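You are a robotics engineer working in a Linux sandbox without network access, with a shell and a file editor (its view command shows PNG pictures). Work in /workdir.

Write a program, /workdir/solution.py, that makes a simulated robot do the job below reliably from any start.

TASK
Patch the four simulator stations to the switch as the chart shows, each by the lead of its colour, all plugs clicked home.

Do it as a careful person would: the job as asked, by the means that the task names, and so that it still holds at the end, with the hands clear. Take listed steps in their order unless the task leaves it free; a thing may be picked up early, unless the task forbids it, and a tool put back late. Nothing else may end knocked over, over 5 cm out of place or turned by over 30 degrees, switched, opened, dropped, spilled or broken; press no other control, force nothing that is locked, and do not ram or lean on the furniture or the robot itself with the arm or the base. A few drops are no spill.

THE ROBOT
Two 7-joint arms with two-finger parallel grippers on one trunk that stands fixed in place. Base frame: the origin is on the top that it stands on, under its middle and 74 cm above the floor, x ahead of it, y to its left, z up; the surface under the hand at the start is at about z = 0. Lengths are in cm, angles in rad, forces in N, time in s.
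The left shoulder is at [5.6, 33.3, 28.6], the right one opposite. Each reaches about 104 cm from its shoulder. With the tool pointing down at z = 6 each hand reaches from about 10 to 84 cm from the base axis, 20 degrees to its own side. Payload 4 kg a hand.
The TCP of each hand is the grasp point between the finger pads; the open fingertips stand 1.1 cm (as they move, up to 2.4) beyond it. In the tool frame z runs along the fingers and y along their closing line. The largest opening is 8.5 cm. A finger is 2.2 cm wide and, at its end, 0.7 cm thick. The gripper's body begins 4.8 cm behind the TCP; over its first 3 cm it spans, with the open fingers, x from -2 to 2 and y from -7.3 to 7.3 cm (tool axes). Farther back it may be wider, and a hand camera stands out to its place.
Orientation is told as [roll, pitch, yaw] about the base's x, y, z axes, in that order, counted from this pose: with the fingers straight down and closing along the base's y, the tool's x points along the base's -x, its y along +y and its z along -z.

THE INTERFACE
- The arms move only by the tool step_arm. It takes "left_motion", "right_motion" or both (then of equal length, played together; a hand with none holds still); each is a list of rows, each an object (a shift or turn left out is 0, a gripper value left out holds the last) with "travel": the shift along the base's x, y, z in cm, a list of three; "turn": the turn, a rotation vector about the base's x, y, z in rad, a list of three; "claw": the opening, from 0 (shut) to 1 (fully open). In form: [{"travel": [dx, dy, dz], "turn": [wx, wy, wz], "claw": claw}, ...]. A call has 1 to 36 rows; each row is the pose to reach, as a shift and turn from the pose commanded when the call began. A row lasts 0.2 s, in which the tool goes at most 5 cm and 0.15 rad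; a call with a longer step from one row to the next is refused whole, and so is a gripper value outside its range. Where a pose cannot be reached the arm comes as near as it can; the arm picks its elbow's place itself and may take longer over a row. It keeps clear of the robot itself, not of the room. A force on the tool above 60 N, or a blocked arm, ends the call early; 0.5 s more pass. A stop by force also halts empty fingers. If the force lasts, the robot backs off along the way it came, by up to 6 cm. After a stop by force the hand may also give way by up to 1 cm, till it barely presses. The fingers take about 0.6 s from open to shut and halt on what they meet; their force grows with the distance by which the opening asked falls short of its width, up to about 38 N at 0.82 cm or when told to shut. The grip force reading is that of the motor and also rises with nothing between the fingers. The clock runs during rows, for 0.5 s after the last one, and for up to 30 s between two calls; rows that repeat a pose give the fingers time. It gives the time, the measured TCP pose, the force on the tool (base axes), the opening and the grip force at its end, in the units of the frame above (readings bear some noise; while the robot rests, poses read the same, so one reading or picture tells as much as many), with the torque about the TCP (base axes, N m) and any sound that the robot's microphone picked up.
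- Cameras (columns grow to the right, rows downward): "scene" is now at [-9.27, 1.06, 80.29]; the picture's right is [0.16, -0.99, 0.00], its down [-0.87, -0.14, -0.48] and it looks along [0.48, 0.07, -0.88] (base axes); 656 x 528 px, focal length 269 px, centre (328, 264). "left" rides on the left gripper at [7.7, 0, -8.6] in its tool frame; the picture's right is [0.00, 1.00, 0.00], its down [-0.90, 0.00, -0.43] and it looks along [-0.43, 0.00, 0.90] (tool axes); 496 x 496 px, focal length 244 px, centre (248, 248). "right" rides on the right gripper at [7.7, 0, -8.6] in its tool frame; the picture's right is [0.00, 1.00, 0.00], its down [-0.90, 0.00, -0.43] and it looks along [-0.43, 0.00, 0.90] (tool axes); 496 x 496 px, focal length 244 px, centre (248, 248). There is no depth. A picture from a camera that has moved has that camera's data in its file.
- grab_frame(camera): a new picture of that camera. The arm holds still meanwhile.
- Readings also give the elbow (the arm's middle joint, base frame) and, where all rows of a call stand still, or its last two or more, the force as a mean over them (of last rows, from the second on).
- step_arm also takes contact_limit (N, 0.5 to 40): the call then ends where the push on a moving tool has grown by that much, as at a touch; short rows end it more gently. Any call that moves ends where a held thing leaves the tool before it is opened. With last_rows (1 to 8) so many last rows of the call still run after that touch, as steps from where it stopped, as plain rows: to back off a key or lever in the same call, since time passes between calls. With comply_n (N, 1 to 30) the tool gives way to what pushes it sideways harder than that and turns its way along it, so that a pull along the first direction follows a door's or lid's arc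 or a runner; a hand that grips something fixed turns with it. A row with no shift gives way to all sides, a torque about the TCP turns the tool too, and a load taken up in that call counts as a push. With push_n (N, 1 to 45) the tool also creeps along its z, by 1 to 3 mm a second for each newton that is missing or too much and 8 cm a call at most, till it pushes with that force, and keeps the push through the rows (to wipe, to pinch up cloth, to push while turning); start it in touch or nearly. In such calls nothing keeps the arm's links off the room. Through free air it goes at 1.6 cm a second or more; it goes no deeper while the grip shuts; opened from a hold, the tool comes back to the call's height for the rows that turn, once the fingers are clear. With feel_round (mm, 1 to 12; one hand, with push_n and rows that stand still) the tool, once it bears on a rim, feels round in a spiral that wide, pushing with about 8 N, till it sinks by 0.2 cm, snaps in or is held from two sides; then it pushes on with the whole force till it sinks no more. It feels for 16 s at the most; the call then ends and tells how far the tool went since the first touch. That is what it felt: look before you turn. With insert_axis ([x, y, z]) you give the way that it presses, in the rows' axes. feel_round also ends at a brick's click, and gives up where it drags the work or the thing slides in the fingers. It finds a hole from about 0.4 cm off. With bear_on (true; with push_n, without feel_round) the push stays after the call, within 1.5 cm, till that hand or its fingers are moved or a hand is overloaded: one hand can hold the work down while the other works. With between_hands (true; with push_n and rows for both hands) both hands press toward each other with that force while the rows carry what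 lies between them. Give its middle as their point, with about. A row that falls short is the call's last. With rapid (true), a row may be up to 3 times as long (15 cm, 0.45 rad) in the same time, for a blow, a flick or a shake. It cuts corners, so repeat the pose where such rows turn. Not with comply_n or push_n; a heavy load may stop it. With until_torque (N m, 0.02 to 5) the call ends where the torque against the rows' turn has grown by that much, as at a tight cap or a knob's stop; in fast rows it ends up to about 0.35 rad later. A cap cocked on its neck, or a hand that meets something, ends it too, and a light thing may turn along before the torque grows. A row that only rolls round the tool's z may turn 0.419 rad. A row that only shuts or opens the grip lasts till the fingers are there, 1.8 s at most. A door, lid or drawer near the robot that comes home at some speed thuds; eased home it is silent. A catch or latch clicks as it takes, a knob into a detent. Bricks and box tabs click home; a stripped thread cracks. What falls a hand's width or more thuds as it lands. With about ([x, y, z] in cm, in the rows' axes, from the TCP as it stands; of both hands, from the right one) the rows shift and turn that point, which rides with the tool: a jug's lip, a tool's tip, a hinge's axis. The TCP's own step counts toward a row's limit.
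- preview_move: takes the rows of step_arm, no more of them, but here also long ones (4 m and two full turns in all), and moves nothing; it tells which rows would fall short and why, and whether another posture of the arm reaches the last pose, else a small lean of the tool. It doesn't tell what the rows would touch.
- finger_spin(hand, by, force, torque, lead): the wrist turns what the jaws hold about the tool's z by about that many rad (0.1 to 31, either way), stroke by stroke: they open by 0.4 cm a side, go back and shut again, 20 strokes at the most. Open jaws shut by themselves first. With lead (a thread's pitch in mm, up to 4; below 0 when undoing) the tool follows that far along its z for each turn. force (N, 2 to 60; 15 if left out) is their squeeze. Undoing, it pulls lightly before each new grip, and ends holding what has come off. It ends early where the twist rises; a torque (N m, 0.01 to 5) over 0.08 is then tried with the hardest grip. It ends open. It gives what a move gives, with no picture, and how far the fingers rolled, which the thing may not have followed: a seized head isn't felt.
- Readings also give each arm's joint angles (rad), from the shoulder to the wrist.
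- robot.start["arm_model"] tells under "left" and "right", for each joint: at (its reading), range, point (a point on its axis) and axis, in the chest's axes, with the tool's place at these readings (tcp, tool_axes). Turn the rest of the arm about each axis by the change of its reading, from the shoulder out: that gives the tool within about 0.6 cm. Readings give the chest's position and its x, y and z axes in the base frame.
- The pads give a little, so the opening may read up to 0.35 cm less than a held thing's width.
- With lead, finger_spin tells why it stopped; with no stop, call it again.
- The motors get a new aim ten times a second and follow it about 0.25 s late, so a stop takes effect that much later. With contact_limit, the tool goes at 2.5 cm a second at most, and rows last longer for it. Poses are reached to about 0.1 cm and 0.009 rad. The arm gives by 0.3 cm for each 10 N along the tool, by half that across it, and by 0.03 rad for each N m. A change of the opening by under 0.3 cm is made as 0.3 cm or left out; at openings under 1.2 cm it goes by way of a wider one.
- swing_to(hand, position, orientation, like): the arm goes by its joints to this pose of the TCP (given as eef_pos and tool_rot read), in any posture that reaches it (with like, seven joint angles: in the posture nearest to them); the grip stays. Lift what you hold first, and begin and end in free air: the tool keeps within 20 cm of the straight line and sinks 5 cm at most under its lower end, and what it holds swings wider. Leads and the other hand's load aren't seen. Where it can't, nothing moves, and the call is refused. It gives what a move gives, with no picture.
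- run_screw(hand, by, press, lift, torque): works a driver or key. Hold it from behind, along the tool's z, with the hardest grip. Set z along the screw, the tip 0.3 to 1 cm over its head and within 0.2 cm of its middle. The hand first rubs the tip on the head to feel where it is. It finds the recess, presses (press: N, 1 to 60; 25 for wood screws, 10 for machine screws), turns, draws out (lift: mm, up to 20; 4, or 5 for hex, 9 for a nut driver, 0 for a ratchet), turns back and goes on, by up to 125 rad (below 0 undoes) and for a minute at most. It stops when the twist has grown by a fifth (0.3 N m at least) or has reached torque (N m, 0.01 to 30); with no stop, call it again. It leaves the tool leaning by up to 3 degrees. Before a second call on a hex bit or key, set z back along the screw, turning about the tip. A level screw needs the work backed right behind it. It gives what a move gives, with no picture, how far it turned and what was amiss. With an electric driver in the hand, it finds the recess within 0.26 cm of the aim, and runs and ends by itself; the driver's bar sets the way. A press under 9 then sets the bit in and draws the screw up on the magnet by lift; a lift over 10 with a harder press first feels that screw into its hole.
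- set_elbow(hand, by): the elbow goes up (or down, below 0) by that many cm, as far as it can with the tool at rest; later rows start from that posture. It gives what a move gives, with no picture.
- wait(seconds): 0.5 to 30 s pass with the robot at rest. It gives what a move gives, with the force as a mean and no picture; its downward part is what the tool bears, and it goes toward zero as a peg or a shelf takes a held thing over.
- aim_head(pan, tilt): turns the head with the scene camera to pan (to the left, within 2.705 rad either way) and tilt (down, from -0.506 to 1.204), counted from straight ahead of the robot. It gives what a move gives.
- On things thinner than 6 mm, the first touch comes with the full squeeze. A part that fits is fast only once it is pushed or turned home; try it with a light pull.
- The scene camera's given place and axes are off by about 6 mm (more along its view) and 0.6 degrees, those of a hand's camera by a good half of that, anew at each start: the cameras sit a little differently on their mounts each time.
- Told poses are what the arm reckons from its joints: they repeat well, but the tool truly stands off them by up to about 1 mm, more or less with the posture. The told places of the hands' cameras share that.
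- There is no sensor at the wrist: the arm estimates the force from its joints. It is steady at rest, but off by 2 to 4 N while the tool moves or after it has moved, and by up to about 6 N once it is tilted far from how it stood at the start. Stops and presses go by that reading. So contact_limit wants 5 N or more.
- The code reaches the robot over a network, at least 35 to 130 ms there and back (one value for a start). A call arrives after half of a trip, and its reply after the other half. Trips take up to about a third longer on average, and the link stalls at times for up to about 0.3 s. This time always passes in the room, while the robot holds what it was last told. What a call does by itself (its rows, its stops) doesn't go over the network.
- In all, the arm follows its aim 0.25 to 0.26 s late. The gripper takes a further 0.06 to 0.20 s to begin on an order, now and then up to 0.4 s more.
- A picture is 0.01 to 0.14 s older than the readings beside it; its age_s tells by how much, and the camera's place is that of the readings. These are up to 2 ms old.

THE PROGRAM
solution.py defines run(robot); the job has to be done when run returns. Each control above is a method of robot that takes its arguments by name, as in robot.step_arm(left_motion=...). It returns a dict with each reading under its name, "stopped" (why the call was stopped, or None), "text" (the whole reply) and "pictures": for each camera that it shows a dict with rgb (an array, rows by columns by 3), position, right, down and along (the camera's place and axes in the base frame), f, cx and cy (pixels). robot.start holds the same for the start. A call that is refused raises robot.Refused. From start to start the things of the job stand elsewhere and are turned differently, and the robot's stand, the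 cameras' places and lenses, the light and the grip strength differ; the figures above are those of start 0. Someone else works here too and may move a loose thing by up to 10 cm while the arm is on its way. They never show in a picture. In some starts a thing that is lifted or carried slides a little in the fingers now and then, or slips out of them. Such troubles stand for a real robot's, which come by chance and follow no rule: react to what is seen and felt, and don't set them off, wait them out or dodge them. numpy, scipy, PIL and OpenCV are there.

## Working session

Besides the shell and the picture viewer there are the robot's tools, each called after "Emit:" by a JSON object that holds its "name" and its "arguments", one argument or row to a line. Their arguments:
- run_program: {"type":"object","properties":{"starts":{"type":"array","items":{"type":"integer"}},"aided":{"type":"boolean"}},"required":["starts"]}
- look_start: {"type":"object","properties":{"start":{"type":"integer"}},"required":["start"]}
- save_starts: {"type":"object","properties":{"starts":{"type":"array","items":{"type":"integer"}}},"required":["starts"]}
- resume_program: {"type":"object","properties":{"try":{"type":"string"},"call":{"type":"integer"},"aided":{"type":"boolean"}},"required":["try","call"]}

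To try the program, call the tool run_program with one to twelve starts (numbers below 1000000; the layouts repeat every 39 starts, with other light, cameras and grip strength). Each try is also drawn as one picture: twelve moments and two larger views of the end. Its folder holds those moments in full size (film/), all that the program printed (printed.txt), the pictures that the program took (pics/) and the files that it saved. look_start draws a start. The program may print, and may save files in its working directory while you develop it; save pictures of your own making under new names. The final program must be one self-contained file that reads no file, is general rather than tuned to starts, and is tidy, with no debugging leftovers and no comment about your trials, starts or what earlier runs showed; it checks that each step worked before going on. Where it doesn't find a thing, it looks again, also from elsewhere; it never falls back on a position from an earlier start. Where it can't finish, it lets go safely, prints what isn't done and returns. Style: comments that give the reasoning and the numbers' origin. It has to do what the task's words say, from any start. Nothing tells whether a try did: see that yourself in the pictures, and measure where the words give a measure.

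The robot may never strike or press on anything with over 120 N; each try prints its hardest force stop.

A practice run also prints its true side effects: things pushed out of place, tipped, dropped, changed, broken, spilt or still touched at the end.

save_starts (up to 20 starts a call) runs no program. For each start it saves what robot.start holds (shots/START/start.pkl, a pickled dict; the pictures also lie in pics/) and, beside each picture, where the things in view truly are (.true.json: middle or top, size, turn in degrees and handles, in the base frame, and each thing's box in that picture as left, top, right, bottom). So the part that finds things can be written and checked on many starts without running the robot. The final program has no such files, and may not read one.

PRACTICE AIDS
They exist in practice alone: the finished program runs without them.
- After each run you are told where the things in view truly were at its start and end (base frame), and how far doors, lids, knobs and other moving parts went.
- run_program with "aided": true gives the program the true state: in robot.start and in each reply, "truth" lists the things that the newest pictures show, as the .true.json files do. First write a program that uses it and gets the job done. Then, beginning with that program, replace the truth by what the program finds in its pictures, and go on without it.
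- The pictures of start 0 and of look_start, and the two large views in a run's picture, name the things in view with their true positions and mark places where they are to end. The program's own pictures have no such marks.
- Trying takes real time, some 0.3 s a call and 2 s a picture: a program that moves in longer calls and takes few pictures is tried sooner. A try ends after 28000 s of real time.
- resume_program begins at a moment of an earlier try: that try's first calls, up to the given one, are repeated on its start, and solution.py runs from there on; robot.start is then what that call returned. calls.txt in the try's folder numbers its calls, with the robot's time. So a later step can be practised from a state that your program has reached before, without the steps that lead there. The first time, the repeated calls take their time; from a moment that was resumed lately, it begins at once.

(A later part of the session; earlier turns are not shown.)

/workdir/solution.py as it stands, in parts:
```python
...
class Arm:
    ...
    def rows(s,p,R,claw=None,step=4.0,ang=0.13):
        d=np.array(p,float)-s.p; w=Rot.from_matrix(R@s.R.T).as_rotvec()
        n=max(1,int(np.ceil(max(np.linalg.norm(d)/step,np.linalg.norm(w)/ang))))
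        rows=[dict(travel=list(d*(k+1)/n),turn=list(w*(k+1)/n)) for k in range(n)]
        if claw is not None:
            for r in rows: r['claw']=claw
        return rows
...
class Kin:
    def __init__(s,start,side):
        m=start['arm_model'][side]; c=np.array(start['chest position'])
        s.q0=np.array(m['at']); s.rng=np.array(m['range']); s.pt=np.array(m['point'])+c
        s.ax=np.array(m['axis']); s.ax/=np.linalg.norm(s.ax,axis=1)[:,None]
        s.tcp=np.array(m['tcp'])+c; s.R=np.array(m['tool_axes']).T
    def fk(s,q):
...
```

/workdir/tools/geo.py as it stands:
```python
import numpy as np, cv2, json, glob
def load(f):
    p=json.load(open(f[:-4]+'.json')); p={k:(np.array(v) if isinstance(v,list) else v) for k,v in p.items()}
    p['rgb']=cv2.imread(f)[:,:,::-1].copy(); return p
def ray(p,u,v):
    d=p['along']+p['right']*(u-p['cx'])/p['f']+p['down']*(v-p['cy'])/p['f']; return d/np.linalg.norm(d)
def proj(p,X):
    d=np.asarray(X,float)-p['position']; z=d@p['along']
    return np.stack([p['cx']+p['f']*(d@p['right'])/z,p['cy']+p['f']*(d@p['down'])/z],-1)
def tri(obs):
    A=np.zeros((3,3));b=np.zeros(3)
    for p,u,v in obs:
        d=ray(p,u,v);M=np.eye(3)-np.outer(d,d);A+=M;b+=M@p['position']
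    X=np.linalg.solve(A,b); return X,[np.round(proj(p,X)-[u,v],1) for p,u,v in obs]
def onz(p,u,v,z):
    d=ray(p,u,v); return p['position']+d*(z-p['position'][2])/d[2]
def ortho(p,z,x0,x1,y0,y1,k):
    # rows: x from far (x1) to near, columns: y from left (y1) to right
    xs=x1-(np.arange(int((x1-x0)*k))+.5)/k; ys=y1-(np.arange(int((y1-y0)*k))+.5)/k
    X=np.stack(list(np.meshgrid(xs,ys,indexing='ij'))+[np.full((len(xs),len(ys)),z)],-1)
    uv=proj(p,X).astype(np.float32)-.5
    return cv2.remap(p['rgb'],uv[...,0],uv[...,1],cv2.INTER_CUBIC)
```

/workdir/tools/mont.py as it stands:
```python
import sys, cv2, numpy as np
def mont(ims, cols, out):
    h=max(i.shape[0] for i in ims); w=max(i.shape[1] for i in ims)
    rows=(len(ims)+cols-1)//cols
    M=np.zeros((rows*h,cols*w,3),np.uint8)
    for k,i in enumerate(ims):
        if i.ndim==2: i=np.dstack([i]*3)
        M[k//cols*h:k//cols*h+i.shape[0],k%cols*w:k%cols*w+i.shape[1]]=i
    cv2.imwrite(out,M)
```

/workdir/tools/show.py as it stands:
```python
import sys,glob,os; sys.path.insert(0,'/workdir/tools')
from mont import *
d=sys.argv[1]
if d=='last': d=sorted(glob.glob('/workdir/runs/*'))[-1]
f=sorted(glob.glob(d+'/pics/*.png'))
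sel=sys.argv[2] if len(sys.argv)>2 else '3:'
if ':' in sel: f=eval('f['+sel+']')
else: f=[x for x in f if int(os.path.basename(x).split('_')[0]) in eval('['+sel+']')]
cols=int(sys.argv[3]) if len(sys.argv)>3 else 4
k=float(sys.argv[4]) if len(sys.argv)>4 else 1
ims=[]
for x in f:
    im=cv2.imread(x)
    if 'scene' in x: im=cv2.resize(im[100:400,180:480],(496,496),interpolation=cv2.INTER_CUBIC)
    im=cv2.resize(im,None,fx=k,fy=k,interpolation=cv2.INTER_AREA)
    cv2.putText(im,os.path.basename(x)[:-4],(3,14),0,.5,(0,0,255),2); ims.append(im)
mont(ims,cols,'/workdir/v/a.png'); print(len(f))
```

```bash
cd /workdir; mkdir -p src
cat > src/a_head.py <<'E'
"""Patch the simulator stations to the switch as the chart shows.

The plugs lie flat and the ports face up.  A plug is therefore held with the
hand leaning back over its cord, so that a quarter turn stands it upright with
the hand leaning toward the robot, clear of the chart.  Where the plug lies so
that no arm can lean that way, it is first lifted from above, laid on a free
spot and gripped anew there.  Lengths are in cm, angles in rad, forces in N.
"""
import cv2
import numpy as np
from scipy import ndimage
from scipy.optimize import least_squares, linear_sum_assignment
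from scipy.spatial.transform import Rotation

X, Y, Z = np.eye(3)
TOOL_DOWN = np.diag([-1.0, 1.0, -1.0])      # tool axes at roll = pitch = yaw = 0

# The plug, measured in close pictures.  Its frame sits in the middle of the
# coloured boot: x toward the nose, y across the fingers, z out of the top face.
BOOT_HALF = np.array([1.12, 0.70, 0.65])
NOSE_LENGTH = 1.25
RELIEF_LENGTH = 1.0                         # the cone between boot and cord
CORD_RADIUS = 0.18
TETHER = 37.0                               # a 44 cm cord, less the bends at its ends

# The boxes on the rail, triangulated with the hand cameras.
BOX_TOP = 6.1
BOX_FRONT, BOX_BACK = 2.3, 4.9              # from the row of ports
SWITCH_PITCH, STATION_PITCH, SWITCH_TO_STATION = 3.4, 5.6, 7.0
SWITCH_PORTS, STATIONS = 5, 4
PORT_OFFSETS = np.r_[SWITCH_PITCH * np.arange(SWITCH_PORTS)[::-1],
                     -SWITCH_TO_STATION - STATION_PITCH * np.arange(STATIONS)]

# The finger, from the robot's description.
FINGER_REACH, FINGER_HALF_WIDTH, FULL_OPENING = 2.4, 1.1, 8.5


class Setback(Exception):
    """A step did not work out; the caller lets go, looks again and retries."""


def unit(v):
    return v / np.linalg.norm(v, axis=-1, keepdims=True)


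def turn(vector):
    return Rotation.from_rotvec(vector).as_matrix()


def turn_between(a, b):
    """Rotation vector (base axes) that takes the axes of a into those of b."""
    return Rotation.from_matrix(b[..., :3, :3] @ np.swapaxes(a[..., :3, :3], -1, -2)).as_rotvec()


def pose(position, axes):
    """4 x 4 pose(s) from position(s) and 3 x 3 axes."""
    position, axes = np.asarray(position, float), np.asarray(axes, float)
    out = np.zeros(np.broadcast_shapes(position.shape[:-1], axes.shape[:-2]) + (4, 4))
    out[..., :3, :3], out[..., :3, 3], out[..., 3, 3] = axes, position, 1.0
    return out


def shifted(poses, by):
    return pose(poses[..., :3, 3] + by, poses[..., :3, :3])


def blend(a, b, share):
    """The pose a given share of the way from a to b, straight and turning evenly."""
    position = a[..., :3, 3] + share * (b[..., :3, 3] - a[..., :3, 3])
    return pose(position, turn(share * turn_between(a, b)) @ a[..., :3, :3])


def steps_between(a, b, shift, angle):
    far = np.linalg.norm(b[..., :3, 3] - a[..., :3, 3], axis=-1).max()
    wide = np.linalg.norm(turn_between(a, b), axis=-1).max()
    return max(1, int(np.ceil(max(far / shift, wide / angle))))


def plug_pose(position, nose, top):
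    nose, top = np.broadcast_arrays(np.asarray(nose, float), np.asarray(top, float))
    return pose(position, np.stack([nose, np.cross(top, nose), top], -1))


def grip_pose(lean, tip_gap=0.2):
    """The tool's pose in the plug's frame; lean is the angle between fingers and plug.

    The fingers' low corner stays tip_gap above the face the plug lies on.  Their
    front corner stays 0.35 behind the boot's front, which ends on the box, unless
    that would take them off the boot: such a steep grip only serves for carrying.
    The camera is on the nose's side and looks down on the plug.
    """
    along = np.array([np.cos(lean), 0.0, -np.sin(lean)])
    camera_side = np.array([np.sin(lean), 0.0, np.cos(lean)])
    span = 2 * FINGER_HALF_WIDTH * np.sin(lean)
    corner = np.array([max(BOOT_HALF[0] - 0.35 - span, -BOOT_HALF[0]), 0.0, tip_gap - BOOT_HALF[2]])
    return pose(corner - FINGER_REACH * along + FINGER_HALF_WIDTH * camera_side,
                np.c_[camera_side, np.cross(along, camera_side), along])

E
cat > src/b_plan.py <<'E'

# ---------------------------------------------------------------- arms and room

def _mirrored(balls):
    return [(x, side * y, z, r) for x, y, z, r in balls for side in (1, -1)]


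# Balls (x, y, z, radius; tool frame) that cover the hand opened by up to 3 cm,
# measured in side views.  The first FINGER_BALLS may come close to things.
HAND_BALLS = np.array(
    _mirrored([(0.7, 1.9, 1.95, 0.45), (-0.7, 1.9, 1.95, 0.45), (0, 1.75, 0.4, 0.95)])
    + _mirrored([(0, 3.3, -2.6, 1.4), (0, 4.7, -4.8, 1.4), (0, 5.6, -7, 1.4), (0, 1.8, -4.5, 2.1),
                 (6.3, 2.6, -15.6, 2.2)])
    + [(0, 0, -8, 3.2), (0, 0, -12, 4.1), (0, 0, -17, 4.0), (0, 0, -22, 4.0), (0, 0, -26.5, 4.5),
       (8.2, 0, -10, 2.0), (-3.8, 0, -10, 2.0)])
FINGER_BALLS = 6
LINK_RADII = np.array([5.2, 4.6, 4.6, 4.8, 6.5, 5.2, 5.2, 5.2])    # wrist to upper arm
BALL_RADII = np.r_[HAND_BALLS[:, 3], LINK_RADII]
HAND_AND_WRIST = len(HAND_BALLS) + 1
MARGIN = 0.8                    # the arm's model is good to 0.6 cm
JOINT_MARGIN = 0.1              # nearer to a joint's end the arm leaves its predicted way


class Linkage:
    """Kinematics of one arm, for many postures at once."""

    def __init__(self, model, chest):
        self.rest = np.array(model["at"])
        self.low, self.high = np.array(model["range"]).T
        self.points = np.array(model["point"]) + chest
        self.axes = unit(np.array(model["axis"]))
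        self.tool = pose(np.array(model["tcp"]) + chest,
                         Rotation.from_matrix(np.array(model["tool_axes"]).T).as_matrix())
        self.skews = np.cross(np.eye(3), self.axes[:, None])
        self.column = np.array([[*self.points[0, :2], z, r] for z, r in
                                ((3, 5.0), (9, 5.0), (15, 5.0), (21, 5.2), (self.points[1, 2], 6.8))])

    def forward(self, q):
        """Tool poses, joint points and joint axes."""
        axes, shift = np.tile(np.eye(3), (len(q), 1, 1)), np.zeros((len(q), 3))
        points, directions = [], []
        for i, skew in enumerate(self.skews):
            point = axes @ self.points[i] + shift
            points.append(point)
            directions.append(axes @ self.axes[i])
            angle = (q[:, i] - self.rest[i])[:, None, None]
            axes = axes @ (np.eye(3) + np.sin(angle) * skew + (1 - np.cos(angle)) * (skew @ skew))
            shift = point - axes @ self.points[i]
        return pose(shift, axes) @ self.tool, np.stack(points, 1), np.stack(directions, 1)

    def step(self, q, goal, damping=1e-5):
        """The least joint motion toward the goal, which is how the arm follows rows."""
        tool, points, axes = self.forward(q)
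        error = np.c_[(goal[..., :3, 3] - tool[:, :3, 3]) / 50, turn_between(tool, goal)]
        jac = np.concatenate([np.cross(axes, tool[:, None, :3, 3] - points) / 50, axes], 2)
        gram = np.swapaxes(jac, 1, 2) @ jac + damping * np.eye(6)
        return (jac @ np.linalg.solve(gram, error[..., None]))[..., 0], np.linalg.norm(error, axis=1)

    def postures(self, goal, seeds):
        """The distinct postures that reach a pose, searched from the given seeds."""
        q = seeds.copy()
        for _ in range(30):
            change, error = self.step(q, goal, 2e-3)
            q += change / np.maximum(1, np.abs(change).max(1, keepdims=True) / 0.5)
            q[:, ::2] = (q[:, ::2] + np.pi) % (2 * np.pi) - np.pi
            q[:, 1::2] = np.clip(q[:, 1::2], self.low[1::2], self.high[1::2])
        q = q[(error < 2e-3) & (self.joint_slack(q) > 0)]
        kept = []
        for posture in q:
            if all(np.abs(posture - other).max() > 0.25 for other in kept):
                kept.append(posture)
        return np.array(kept).reshape(-1, 7)

    def joint_slack(self, q):
        return np.minimum(q - self.low, self.high - q).min(1) - JOINT_MARGIN

    def balls(self, q):
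        """Middles of the balls that cover the moving part of the arm (see BALL_RADII)."""
        tool, points, _ = self.forward(q)
        hand = HAND_BALLS[:, :3] @ np.swapaxes(tool[:, :3, :3], 1, 2) + tool[:, None, :3, 3]
        shoulder, elbow, wrist = points[:, 1], points[:, 3], points[:, 5]
        links = [wrist + s * (elbow - wrist) for s in (0, 0.25, 0.5, 0.75, 1)]
        links += [elbow + s * (shoulder - elbow) for s in (0.2, 0.4, 0.6)]
        return np.concatenate([hand, np.stack(links, 1)], 1)


def _gap_to_balls(points, balls):
    squares = ((points ** 2).sum(-1)[..., None] - 2 * points @ balls[:, :3].T
               + (balls[:, :3] ** 2).sum(-1))
    return (np.sqrt(np.maximum(squares, 0)) - balls[:, 3]).min(-1)


def _gap_to_box(points, low, high):
    excess = np.maximum(np.array(low) - points, points - np.array(high))
    return np.linalg.norm(np.maximum(excess, 0), axis=-1) + np.minimum(excess.max(-1), 0)


class Room:
    """What an arm has to keep clear of: bench, boxes, chart, mast and the other arm."""

    # Foot, bracket and pole of the head's mast, from hand camera pictures.
    MAST = np.array([(0, 0, 2, 5.2), (2.8, 0, 8, 3.2)]
                    + [(-1.5 - 0.15 * h, 0, 10 + h, 3.2) for h in range(0, 70, 5)])

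    def __init__(self, ports, seated, linkage, other_linkage, other_joints):
        self.row = ports[:, 0].mean()
        self.right, self.left = ports[:, 1].min() - 2.7, ports[:, 1].max() + 2.2
        self.linkage = linkage
        self.cabled = len(seated) > 0
        other = np.c_[other_linkage.balls(other_joints[None])[0], BALL_RADII + 1.5][HAND_BALLS_COARSE]
        self.robot = np.vstack([self.MAST, other_linkage.column, other])
        self.plugs = np.array([(*ports[i, :2], BOX_TOP + h, r) for i in seated
                               for h, r in ((0.8, 0.7), (1.7, 0.7), (2.8, 0.45))]).reshape(-1, 4)

    def gaps(self, points, aloft=False):
        """Distance to the nearest thing; aloft, loose and plugged cords count as well."""
        x, y, z = np.moveaxis(points, -1, 0)
        # The chart stands loose behind the boxes and leans back by 30 degrees;
        # wherever it is pushed to, it stays behind this plane.
        chart = np.maximum((self.row + 6.5 + 0.55 * z - x) * 0.87, z - 28)
        # Other people's things, up to 13 cm tall, begin a hand's length beside the rail.
        clutter = np.maximum((z + y - self.right + 13) * 0.7, z - 13)
        boxes = _gap_to_box(points, (self.row - BOX_FRONT, self.right, -9),
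                            (self.row + BOX_BACK, self.left, BOX_TOP))
        gaps = [z - 6 * aloft, chart, clutter, boxes - 3 * aloft, _gap_to_balls(points, self.robot)]
        if self.cabled:
            gaps.append(_gap_to_balls(points, self.plugs))
            if aloft:
                gaps.append(_gap_to_box(points, (self.row - 3, self.right, 0), (self.row + 20, self.left, 24)))
        return np.min(gaps, 0)

    def slack(self, q, aloft=False):
        """Spare room of postures in cm, below 0 if too tight; 0.1 rad of a joint counts as 1 cm."""
        points = self.linkage.balls(q)
        gaps = self.gaps(points, aloft) - BALL_RADII
        own = _gap_to_balls(points[:, :HAND_AND_WRIST], self.linkage.column) - BALL_RADII[:HAND_AND_WRIST]
        fingers = np.where(gaps[:, :FINGER_BALLS].min(1) < -0.25, gaps[:, :FINGER_BALLS].min(1), np.inf)
        return np.min([gaps[:, FINGER_BALLS:].min(1) - MARGIN, own.min(1) - MARGIN, fingers,
                       10 * self.linkage.joint_slack(q)], 0)

    def trace(self, q, waypoints):
        """Follow straight ways through the waypoints; gives the end postures and the least slack."""
        q = q.copy()
        least = np.full(len(q), np.inf)
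        last = self.linkage.forward(q)[0]
        for waypoint in waypoints:
            waypoint = np.broadcast_to(waypoint, last.shape)
            alive = np.flatnonzero(least > 0)
            count = steps_between(last[alive], waypoint[alive], 3.5, 0.2) if len(alive) else 0
            for k in range(1, count + 1):
                goal = blend(last[alive], waypoint[alive], k / count)
                change, _ = self.linkage.step(q[alive], goal)
                touch_up, _ = self.linkage.step(q[alive] + change, goal)
                q[alive] += change + touch_up
                # A joint that has to race means a way too near to a singular posture.
                calm = 10 * (0.6 - np.abs(change).max(1) - 3 * np.abs(touch_up).max(1))
                least[alive] = np.min([least[alive], self.slack(q[alive]), calm], 0)
                alive = alive[least[alive] > 0]
                if not len(alive):
                    break
            last = waypoint
        return q, least

    def swing_is_clear(self, a, b, allowance=0.0):
        """For pairs of postures: is the straight way of the joints free?"""
        a, b = np.broadcast_arrays(np.atleast_2d(a), np.atleast_2d(b))
        count = int(np.abs(b - a).max() / 0.08) + 2
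        way = a[:, None] + np.linspace(0, 1, count)[:, None] * (b - a)[:, None]
        points = self.linkage.balls(way.reshape(-1, 7)).reshape(len(a), count, -1, 3)
        tool = self.linkage.forward(way.reshape(-1, 7))[0].reshape(len(a), count, 4, 4)
        slack = self.slack(way.reshape(-1, 7), aloft=True).reshape(len(a), count)
        # Only the space in front of the robot has been seen, so the arm stays there.
        seen = (points[..., 0] > -22).all((1, 2)) & (tool[..., 0, 3] > 0).all(1)
        return seen & (slack.min(1) > allowance)


HAND_BALLS_COARSE = np.r_[4, 5, 10, 11, 14:len(BALL_RADII)]

E
cat > /tmp/t1.py <<'E'
import sys,pickle,json,time
exec(open('/workdir/src/a_head.py').read()+open('/workdir/src/b_plan.py').read())
np.set_printoptions(precision=2,suppress=True,linewidth=150)
st=pickle.load(open('/workdir/shots/0/start.pkl','rb'))
K={s:Linkage(st['arm_model'][s],np.array(st['chest position'])) for s in ['left','right']}
print(K['left'].forward(np.array([[0.019, 0.773, -0.864, 2.168, 1.0, 0.679, 1.543]]))[0])
rng=np.random.default_rng(0)
for s,y in (('left',58),('right',-58)):
    k=K[s]; seeds=rng.uniform(k.low,k.high,(100,7)); t=time.time()
    q=k.postures(pose([25,y,42],TOOL_DOWN),seeds); P=k.forward(q)[1]; print(time.time()-t,len(q)); o=np.argsort(-P[:,3,2])[:8]; print(np.c_[q,P[:,3]][o])
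E
python3 /tmp/t1.py
cat > /tmp/t2.py <<'E'
import sys; sys.path.insert(0,'/workdir/tools')
from geo import *
from mont import mont
import pickle
out={}
for s in range(39):
    p=load(f'/workdir/shots/{s}/pics/000_scene.png'); im=ortho(p,6.1,20,56,-50,70,4).astype(np.float32)
    g=np.median(im.reshape(-1,3),0); n=im/g
    blue=(n[...,2]-n[...,0])/(n.sum(2)+.1); m=((blue>.1)&(n.mean(2)<.7)&(n[...,1]>n[...,0])).astype(np.float32)
    sc=cv2.boxFilter(m,-1,(68,36)); r,c=np.unravel_index(sc.argmax(),sc.shape)
    T=[t for c_ in ['scene','left','right'] for t in json.load(open(f'/workdir/shots/{s}/pics/000_{c_}.true.json'))['things']]
    im0=ortho(p,0,20,56,-50,70,4).astype(np.float32)/g; org=(im0[...,0]-im0[...,2])/im0.sum(2)>.3; org=cv2.morphologyEx(org.astype(np.uint8),cv2.MORPH_OPEN,np.ones((9,9)))
    x,y=56-r/4,70-c/4
    print(s,x,y,round(sc.max(),2),'cloth edge rel port5',70-np.nonzero(org.any(0))[0].min()/4-(y-6.8))
    out[s]=(x,y)
pickle.dump(out,open('/workdir/rough.pkl','wb'))
E
python3 /tmp/t2.py | paste - - 
```

```text
[[[-1.    0.   -0.   33.92]
  [ 0.    1.   -0.   13.03]
  [ 0.   -0.   -1.    3.99]
  [ 0.    0.    0.    1.  ]]]
0.02286243438720703 20
[[-0.75 -0.    0.17  1.5   0.    1.64 -2.22  5.58 33.37 70.66]
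 [ 2.5  -0.01 -2.78  1.49 -0.    1.64 -2.14  7.54 31.94 70.66]
 [ 1.86  0.01  2.86  1.51 -0.    1.64 -2.14  7.55 31.94 70.66]
 [ 2.78 -0.02 -2.49  1.48 -0.01  1.64 -2.13  7.69 31.85 70.65]
 [ 1.48  0.02  2.5   1.52 -0.01  1.65 -2.13  7.81 31.77 70.64]
 [ 0.18 -0.05  1.06  1.52  0.04  1.64 -2.26  4.65 34.13 70.64]
 [-2.1   0.08 -1.26  1.47  0.08  1.65 -2.29  3.75 34.94 70.57]
 [ 0.99  0.07  2.05  1.52 -0.06  1.65 -2.08  9.11 30.97 70.53]]
0.022562742233276367 20
[[ -0.82  -0.     0.11   1.5    0.     1.64  -2.22   5.61 -33.35  70.66]
 [ -0.33  -0.02   0.59   1.51   0.01   1.64  -2.22   5.45 -33.48  70.66]
 [ -1.37   0.01  -0.45   1.48   0.01   1.64  -2.22   5.49 -33.45  70.66]
 [  2.35  -0.    -2.93   1.49  -0.     1.64  -2.14   7.53 -31.96  70.66]
 [  1.9    0.01   2.9    1.51  -0.     1.64  -2.14   7.55 -31.94  70.66]
 [ -0.03  -0.03   0.87   1.52   0.02   1.64  -2.23   5.15 -33.72  70.65]
 [ -1.78   0.04  -0.88   1.48   0.03   1.64  -2.24   5.04 -33.81  70.65]
 [ -2.03   0.07  -1.17   1.47   0.06   1.64  -2.27   4.2  -34.53  70.61]]
0 41.0 17.0 0.83 cloth edge rel port5 -44.95	1 41.5 28.5 0.8 cloth edge rel port5 -44.45
2 36.25 17.25 0.77 cloth edge rel port5 -44.95	3 37.75 18.75 0.77 cloth edge rel port5 -44.7
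4 36.0 18.5 0.76 cloth edge rel port5 -44.45	5 37.5 17.75 0.71 cloth edge rel port5 -45.45
6 36.25 17.25 0.78 cloth edge rel port5 -45.95	7 35.75 17.25 0.81 cloth edge rel port5 -43.95
8 41.75 22.5 0.83 cloth edge rel port5 -46.7	9 43.0 23.0 0.83 cloth edge rel port5 -45.45
10 36.5 16.75 0.74 cloth edge rel port5 -44.7	11 36.5 17.75 0.81 cloth edge rel port5 -44.45
12 40.0 18.0 0.8 cloth edge rel port5 -44.2	13 32.75 22.25 0.71 cloth edge rel port5 -45.45
14 43.25 22.75 0.77 cloth edge rel port5 -44.7	15 37.25 18.0 0.8 cloth edge rel port5 -45.45
16 36.75 18.5 0.72 cloth edge rel port5 -44.95	17 31.25 22.75 0.73 cloth edge rel port5 -44.7
18 37.5 17.75 0.76 cloth edge rel port5 -44.95	19 41.0 19.25 0.75 cloth edge rel port5 -44.95
20 39.0 22.25 0.76 cloth edge rel port5 -44.2	21 37.0 18.0 0.73 cloth edge rel port5 -44.95
22 41.75 22.25 0.73 cloth edge rel port5 -44.2	23 40.75 23.5 0.75 cloth edge rel port5 -43.95
24 40.0 17.5 0.75 cloth edge rel port5 -44.7	25 42.5 17.75 0.79 cloth edge rel port5 -45.7
26 41.5 22.75 0.76 cloth edge rel port5 -44.2	27 37.25 17.75 0.72 cloth edge rel port5 -44.95
28 31.75 23.5 0.78 cloth edge rel port5 -44.95	29 42.0 23.0 0.8 cloth edge rel port5 -45.2
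30 36.5 19.5 0.75 cloth edge rel port5 -44.7	31 33.0 -36.75 1.0 cloth edge rel port5 42.3
32 36.25 17.75 0.71 cloth edge rel port5 -44.7	33 37.25 17.5 0.79 cloth edge rel port5 -44.95
34 40.75 17.75 0.82 cloth edge rel port5 -44.2	35 41.75 21.75 0.81 cloth edge rel port5 -45.7
36 40.25 22.25 0.67 cloth edge rel port5 -44.7	37 36.25 18.0 0.7 cloth edge rel port5 -43.95
38 36.25 18.0 0.78 cloth edge rel port5 -46.7	/tmp/t2.py:12: RuntimeWarning: invalid value encountered in divide
  im0=ortho(p,0,20,56,-50,70,4).astype(np.float32)/g; org=(im0[...,0]-im0[...,2])/im0.sum(2)>.3; org=cv2.morphologyEx(org.astype(np.uint8),cv2.MORPH_OPEN,np.ones((9,9)))
```

```bash
cd /workdir && ls -la . src tools runs && cat src/a_head.py
```

```text
.:
total 52
drwxr-xr-x  9 agent agent 4096 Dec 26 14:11 .
drwxr-xr-x 22 root  root  4096 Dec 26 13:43 ..
drwxr-xr-x  2 agent agent 4096 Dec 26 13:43 pics
-rw-r--r--  1 agent agent 1740 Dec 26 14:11 rough.pkl
drwxr-xr-x  8 agent agent 4096 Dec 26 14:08 runs
drwxr-xr-x 41 agent agent 4096 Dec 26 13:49 shots
-rw-r--r--  1 agent agent 4577 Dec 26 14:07 solution.py
drwxr-xr-x  2 agent agent 4096 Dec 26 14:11 src
drwxr-xr-x  3 agent agent 4096 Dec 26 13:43 start0
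drwxr-xr-x  2 agent agent 4096 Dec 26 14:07 tools
drwxr-xr-x  2 agent agent 4096 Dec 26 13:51 v

runs:
total 32
drwxr-xr-x 8 agent agent 4096 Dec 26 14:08 .
drwxr-xr-x 9 agent agent 4096 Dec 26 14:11 ..
drwxr-xr-x 4 agent agent 4096 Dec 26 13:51 003_start0
drwxr-xr-x 4 agent agent 4096 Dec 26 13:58 004_start0
drwxr-xr-x 4 agent agent 4096 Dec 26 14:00 005_start0
drwxr-xr-x 4 agent agent 4096 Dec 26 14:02 006_start0
drwxr-xr-x 4 agent agent 4096 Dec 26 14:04 007_start0
drwxr-xr-x 4 agent agent 4096 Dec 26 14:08 008_start0

src:
total 24
drwxr-xr-x 2 agent agent 4096 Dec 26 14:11 .
drwxr-xr-x 9 agent agent 4096 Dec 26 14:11 ..
-rw-r--r-- 1 agent agent 4062 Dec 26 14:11 a_head.py
-rw-r--r-- 1 agent agent 9439 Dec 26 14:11 b_plan.py

tools:
total 32
drwxr-xr-x 2 agent agent 4096 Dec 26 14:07 .
drwxr-xr-x 9 agent agent 4096 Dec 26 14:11 ..
-rw-r--r-- 1 agent agent 1902 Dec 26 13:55 base.py
-rw-r--r-- 1 agent agent 1120 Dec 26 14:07 fitik.py
-rw-r--r-- 1 agent agent 1184 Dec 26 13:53 geo.py
-rw-r--r-- 1 agent agent 1254 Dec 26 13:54 kin.py
-rw-r--r-- 1 agent agent  366 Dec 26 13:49 mont.py
-rw-r--r-- 1 agent agent  781 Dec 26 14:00 show.py
"""Patch the simulator stations to the switch as the chart shows.

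The plugs lie flat and the ports face up.  A plug is therefore held with the
hand leaning back over its cord, so that a quarter turn stands it upright with
the hand leaning toward the robot, clear of the chart.  Where the plug lies so
that no arm can lean that way, it is first lifted from above, laid on a free
spot and gripped anew there.  Lengths are in cm, angles in rad, forces in N.
"""
import cv2
import numpy as np
from scipy import ndimage
from scipy.optimize import least_squares, linear_sum_assignment
from scipy.spatial.transform import Rotation

X, Y, Z = np.eye(3)
TOOL_DOWN = np.diag([-1.0, 1.0, -1.0])      # tool axes at roll = pitch = yaw = 0

# The plug, measured in close pictures.  Its frame sits in the middle of the
# coloured boot: x toward the nose, y across the fingers, z out of the top face.
BOOT_HALF = np.array([1.12, 0.70, 0.65])
NOSE_LENGTH = 1.25
RELIEF_LENGTH = 1.0                         # the cone between boot and cord
CORD_RADIUS = 0.18
TETHER = 37.0                               # a 44 cm cord, less the bends at its ends

# The boxes on the rail, triangulated with the hand cameras.
BOX_TOP = 6.1
BOX_FRONT, BOX_BACK = 2.3, 4.9              # from the row of ports
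SWITCH_PITCH, STATION_PITCH, SWITCH_TO_STATION = 3.4, 5.6, 7.0
SWITCH_PORTS, STATIONS = 5, 4
PORT_OFFSETS = np.r_[SWITCH_PITCH * np.arange(SWITCH_PORTS)[::-1],
                     -SWITCH_TO_STATION - STATION_PITCH * np.arange(STATIONS)]

# The finger, from the robot's description.
FINGER_REACH, FINGER_HALF_WIDTH, FULL_OPENING = 2.4, 1.1, 8.5


class Setback(Exception):
    """A step did not work out; the caller lets go, looks again and retries."""


def unit(v):
    return v / np.linalg.norm(v, axis=-1, keepdims=True)


def turn(vector):
    return Rotation.from_rotvec(vector).as_matrix()


def turn_between(a, b):
    """Rotation vector (base axes) that takes the axes of a into those of b."""
    return Rotation.from_matrix(b[..., :3, :3] @ np.swapaxes(a[..., :3, :3], -1, -2)).as_rotvec()


def pose(position, axes):
    """4 x 4 pose(s) from position(s) and 3 x 3 axes."""
    position, axes = np.asarray(position, float), np.asarray(axes, float)
    out = np.zeros(np.broadcast_shapes(position.shape[:-1], axes.shape[:-2]) + (4, 4))
    out[..., :3, :3], out[..., :3, 3], out[..., 3, 3] = axes, position, 1.0
    return out


def shifted(poses, by):
    return pose(poses[..., :3, 3] + by, poses[..., :3, :3])


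def blend(a, b, share):
    """The pose a given share of the way from a to b, straight and turning evenly."""
    position = a[..., :3, 3] + share * (b[..., :3, 3] - a[..., :3, 3])
    return pose(position, turn(share * turn_between(a, b)) @ a[..., :3, :3])


def steps_between(a, b, shift, angle):
    far = np.linalg.norm(b[..., :3, 3] - a[..., :3, 3], axis=-1).max()
    wide = np.linalg.norm(turn_between(a, b), axis=-1).max()
    return max(1, int(np.ceil(max(far / shift, wide / angle))))


def plug_pose(position, nose, top):
    nose, top = np.broadcast_arrays(np.asarray(nose, float), np.asarray(top, float))
    return pose(position, np.stack([nose, np.cross(top, nose), top], -1))


def grip_pose(lean, tip_gap=0.2):
    """The tool's pose in the plug's frame; lean is the angle between fingers and plug.

    The fingers' low corner stays tip_gap above the face the plug lies on.  Their
    front corner stays 0.35 behind the boot's front, which ends on the box, unless
    that would take them off the boot: such a steep grip only serves for carrying.
    The camera is on the nose's side and looks down on the plug.
    """
    along = np.array([np.cos(lean), 0.0, -np.sin(lean)])
    camera_side = np.array([np.sin(lean), 0.0, np.cos(lean)])
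    span = 2 * FINGER_HALF_WIDTH * np.sin(lean)
    corner = np.array([max(BOOT_HALF[0] - 0.35 - span, -BOOT_HALF[0]), 0.0, tip_gap - BOOT_HALF[2]])
    return pose(corner - FINGER_REACH * along + FINGER_HALF_WIDTH * camera_side,
                np.c_[camera_side, np.cross(along, camera_side), along])
```

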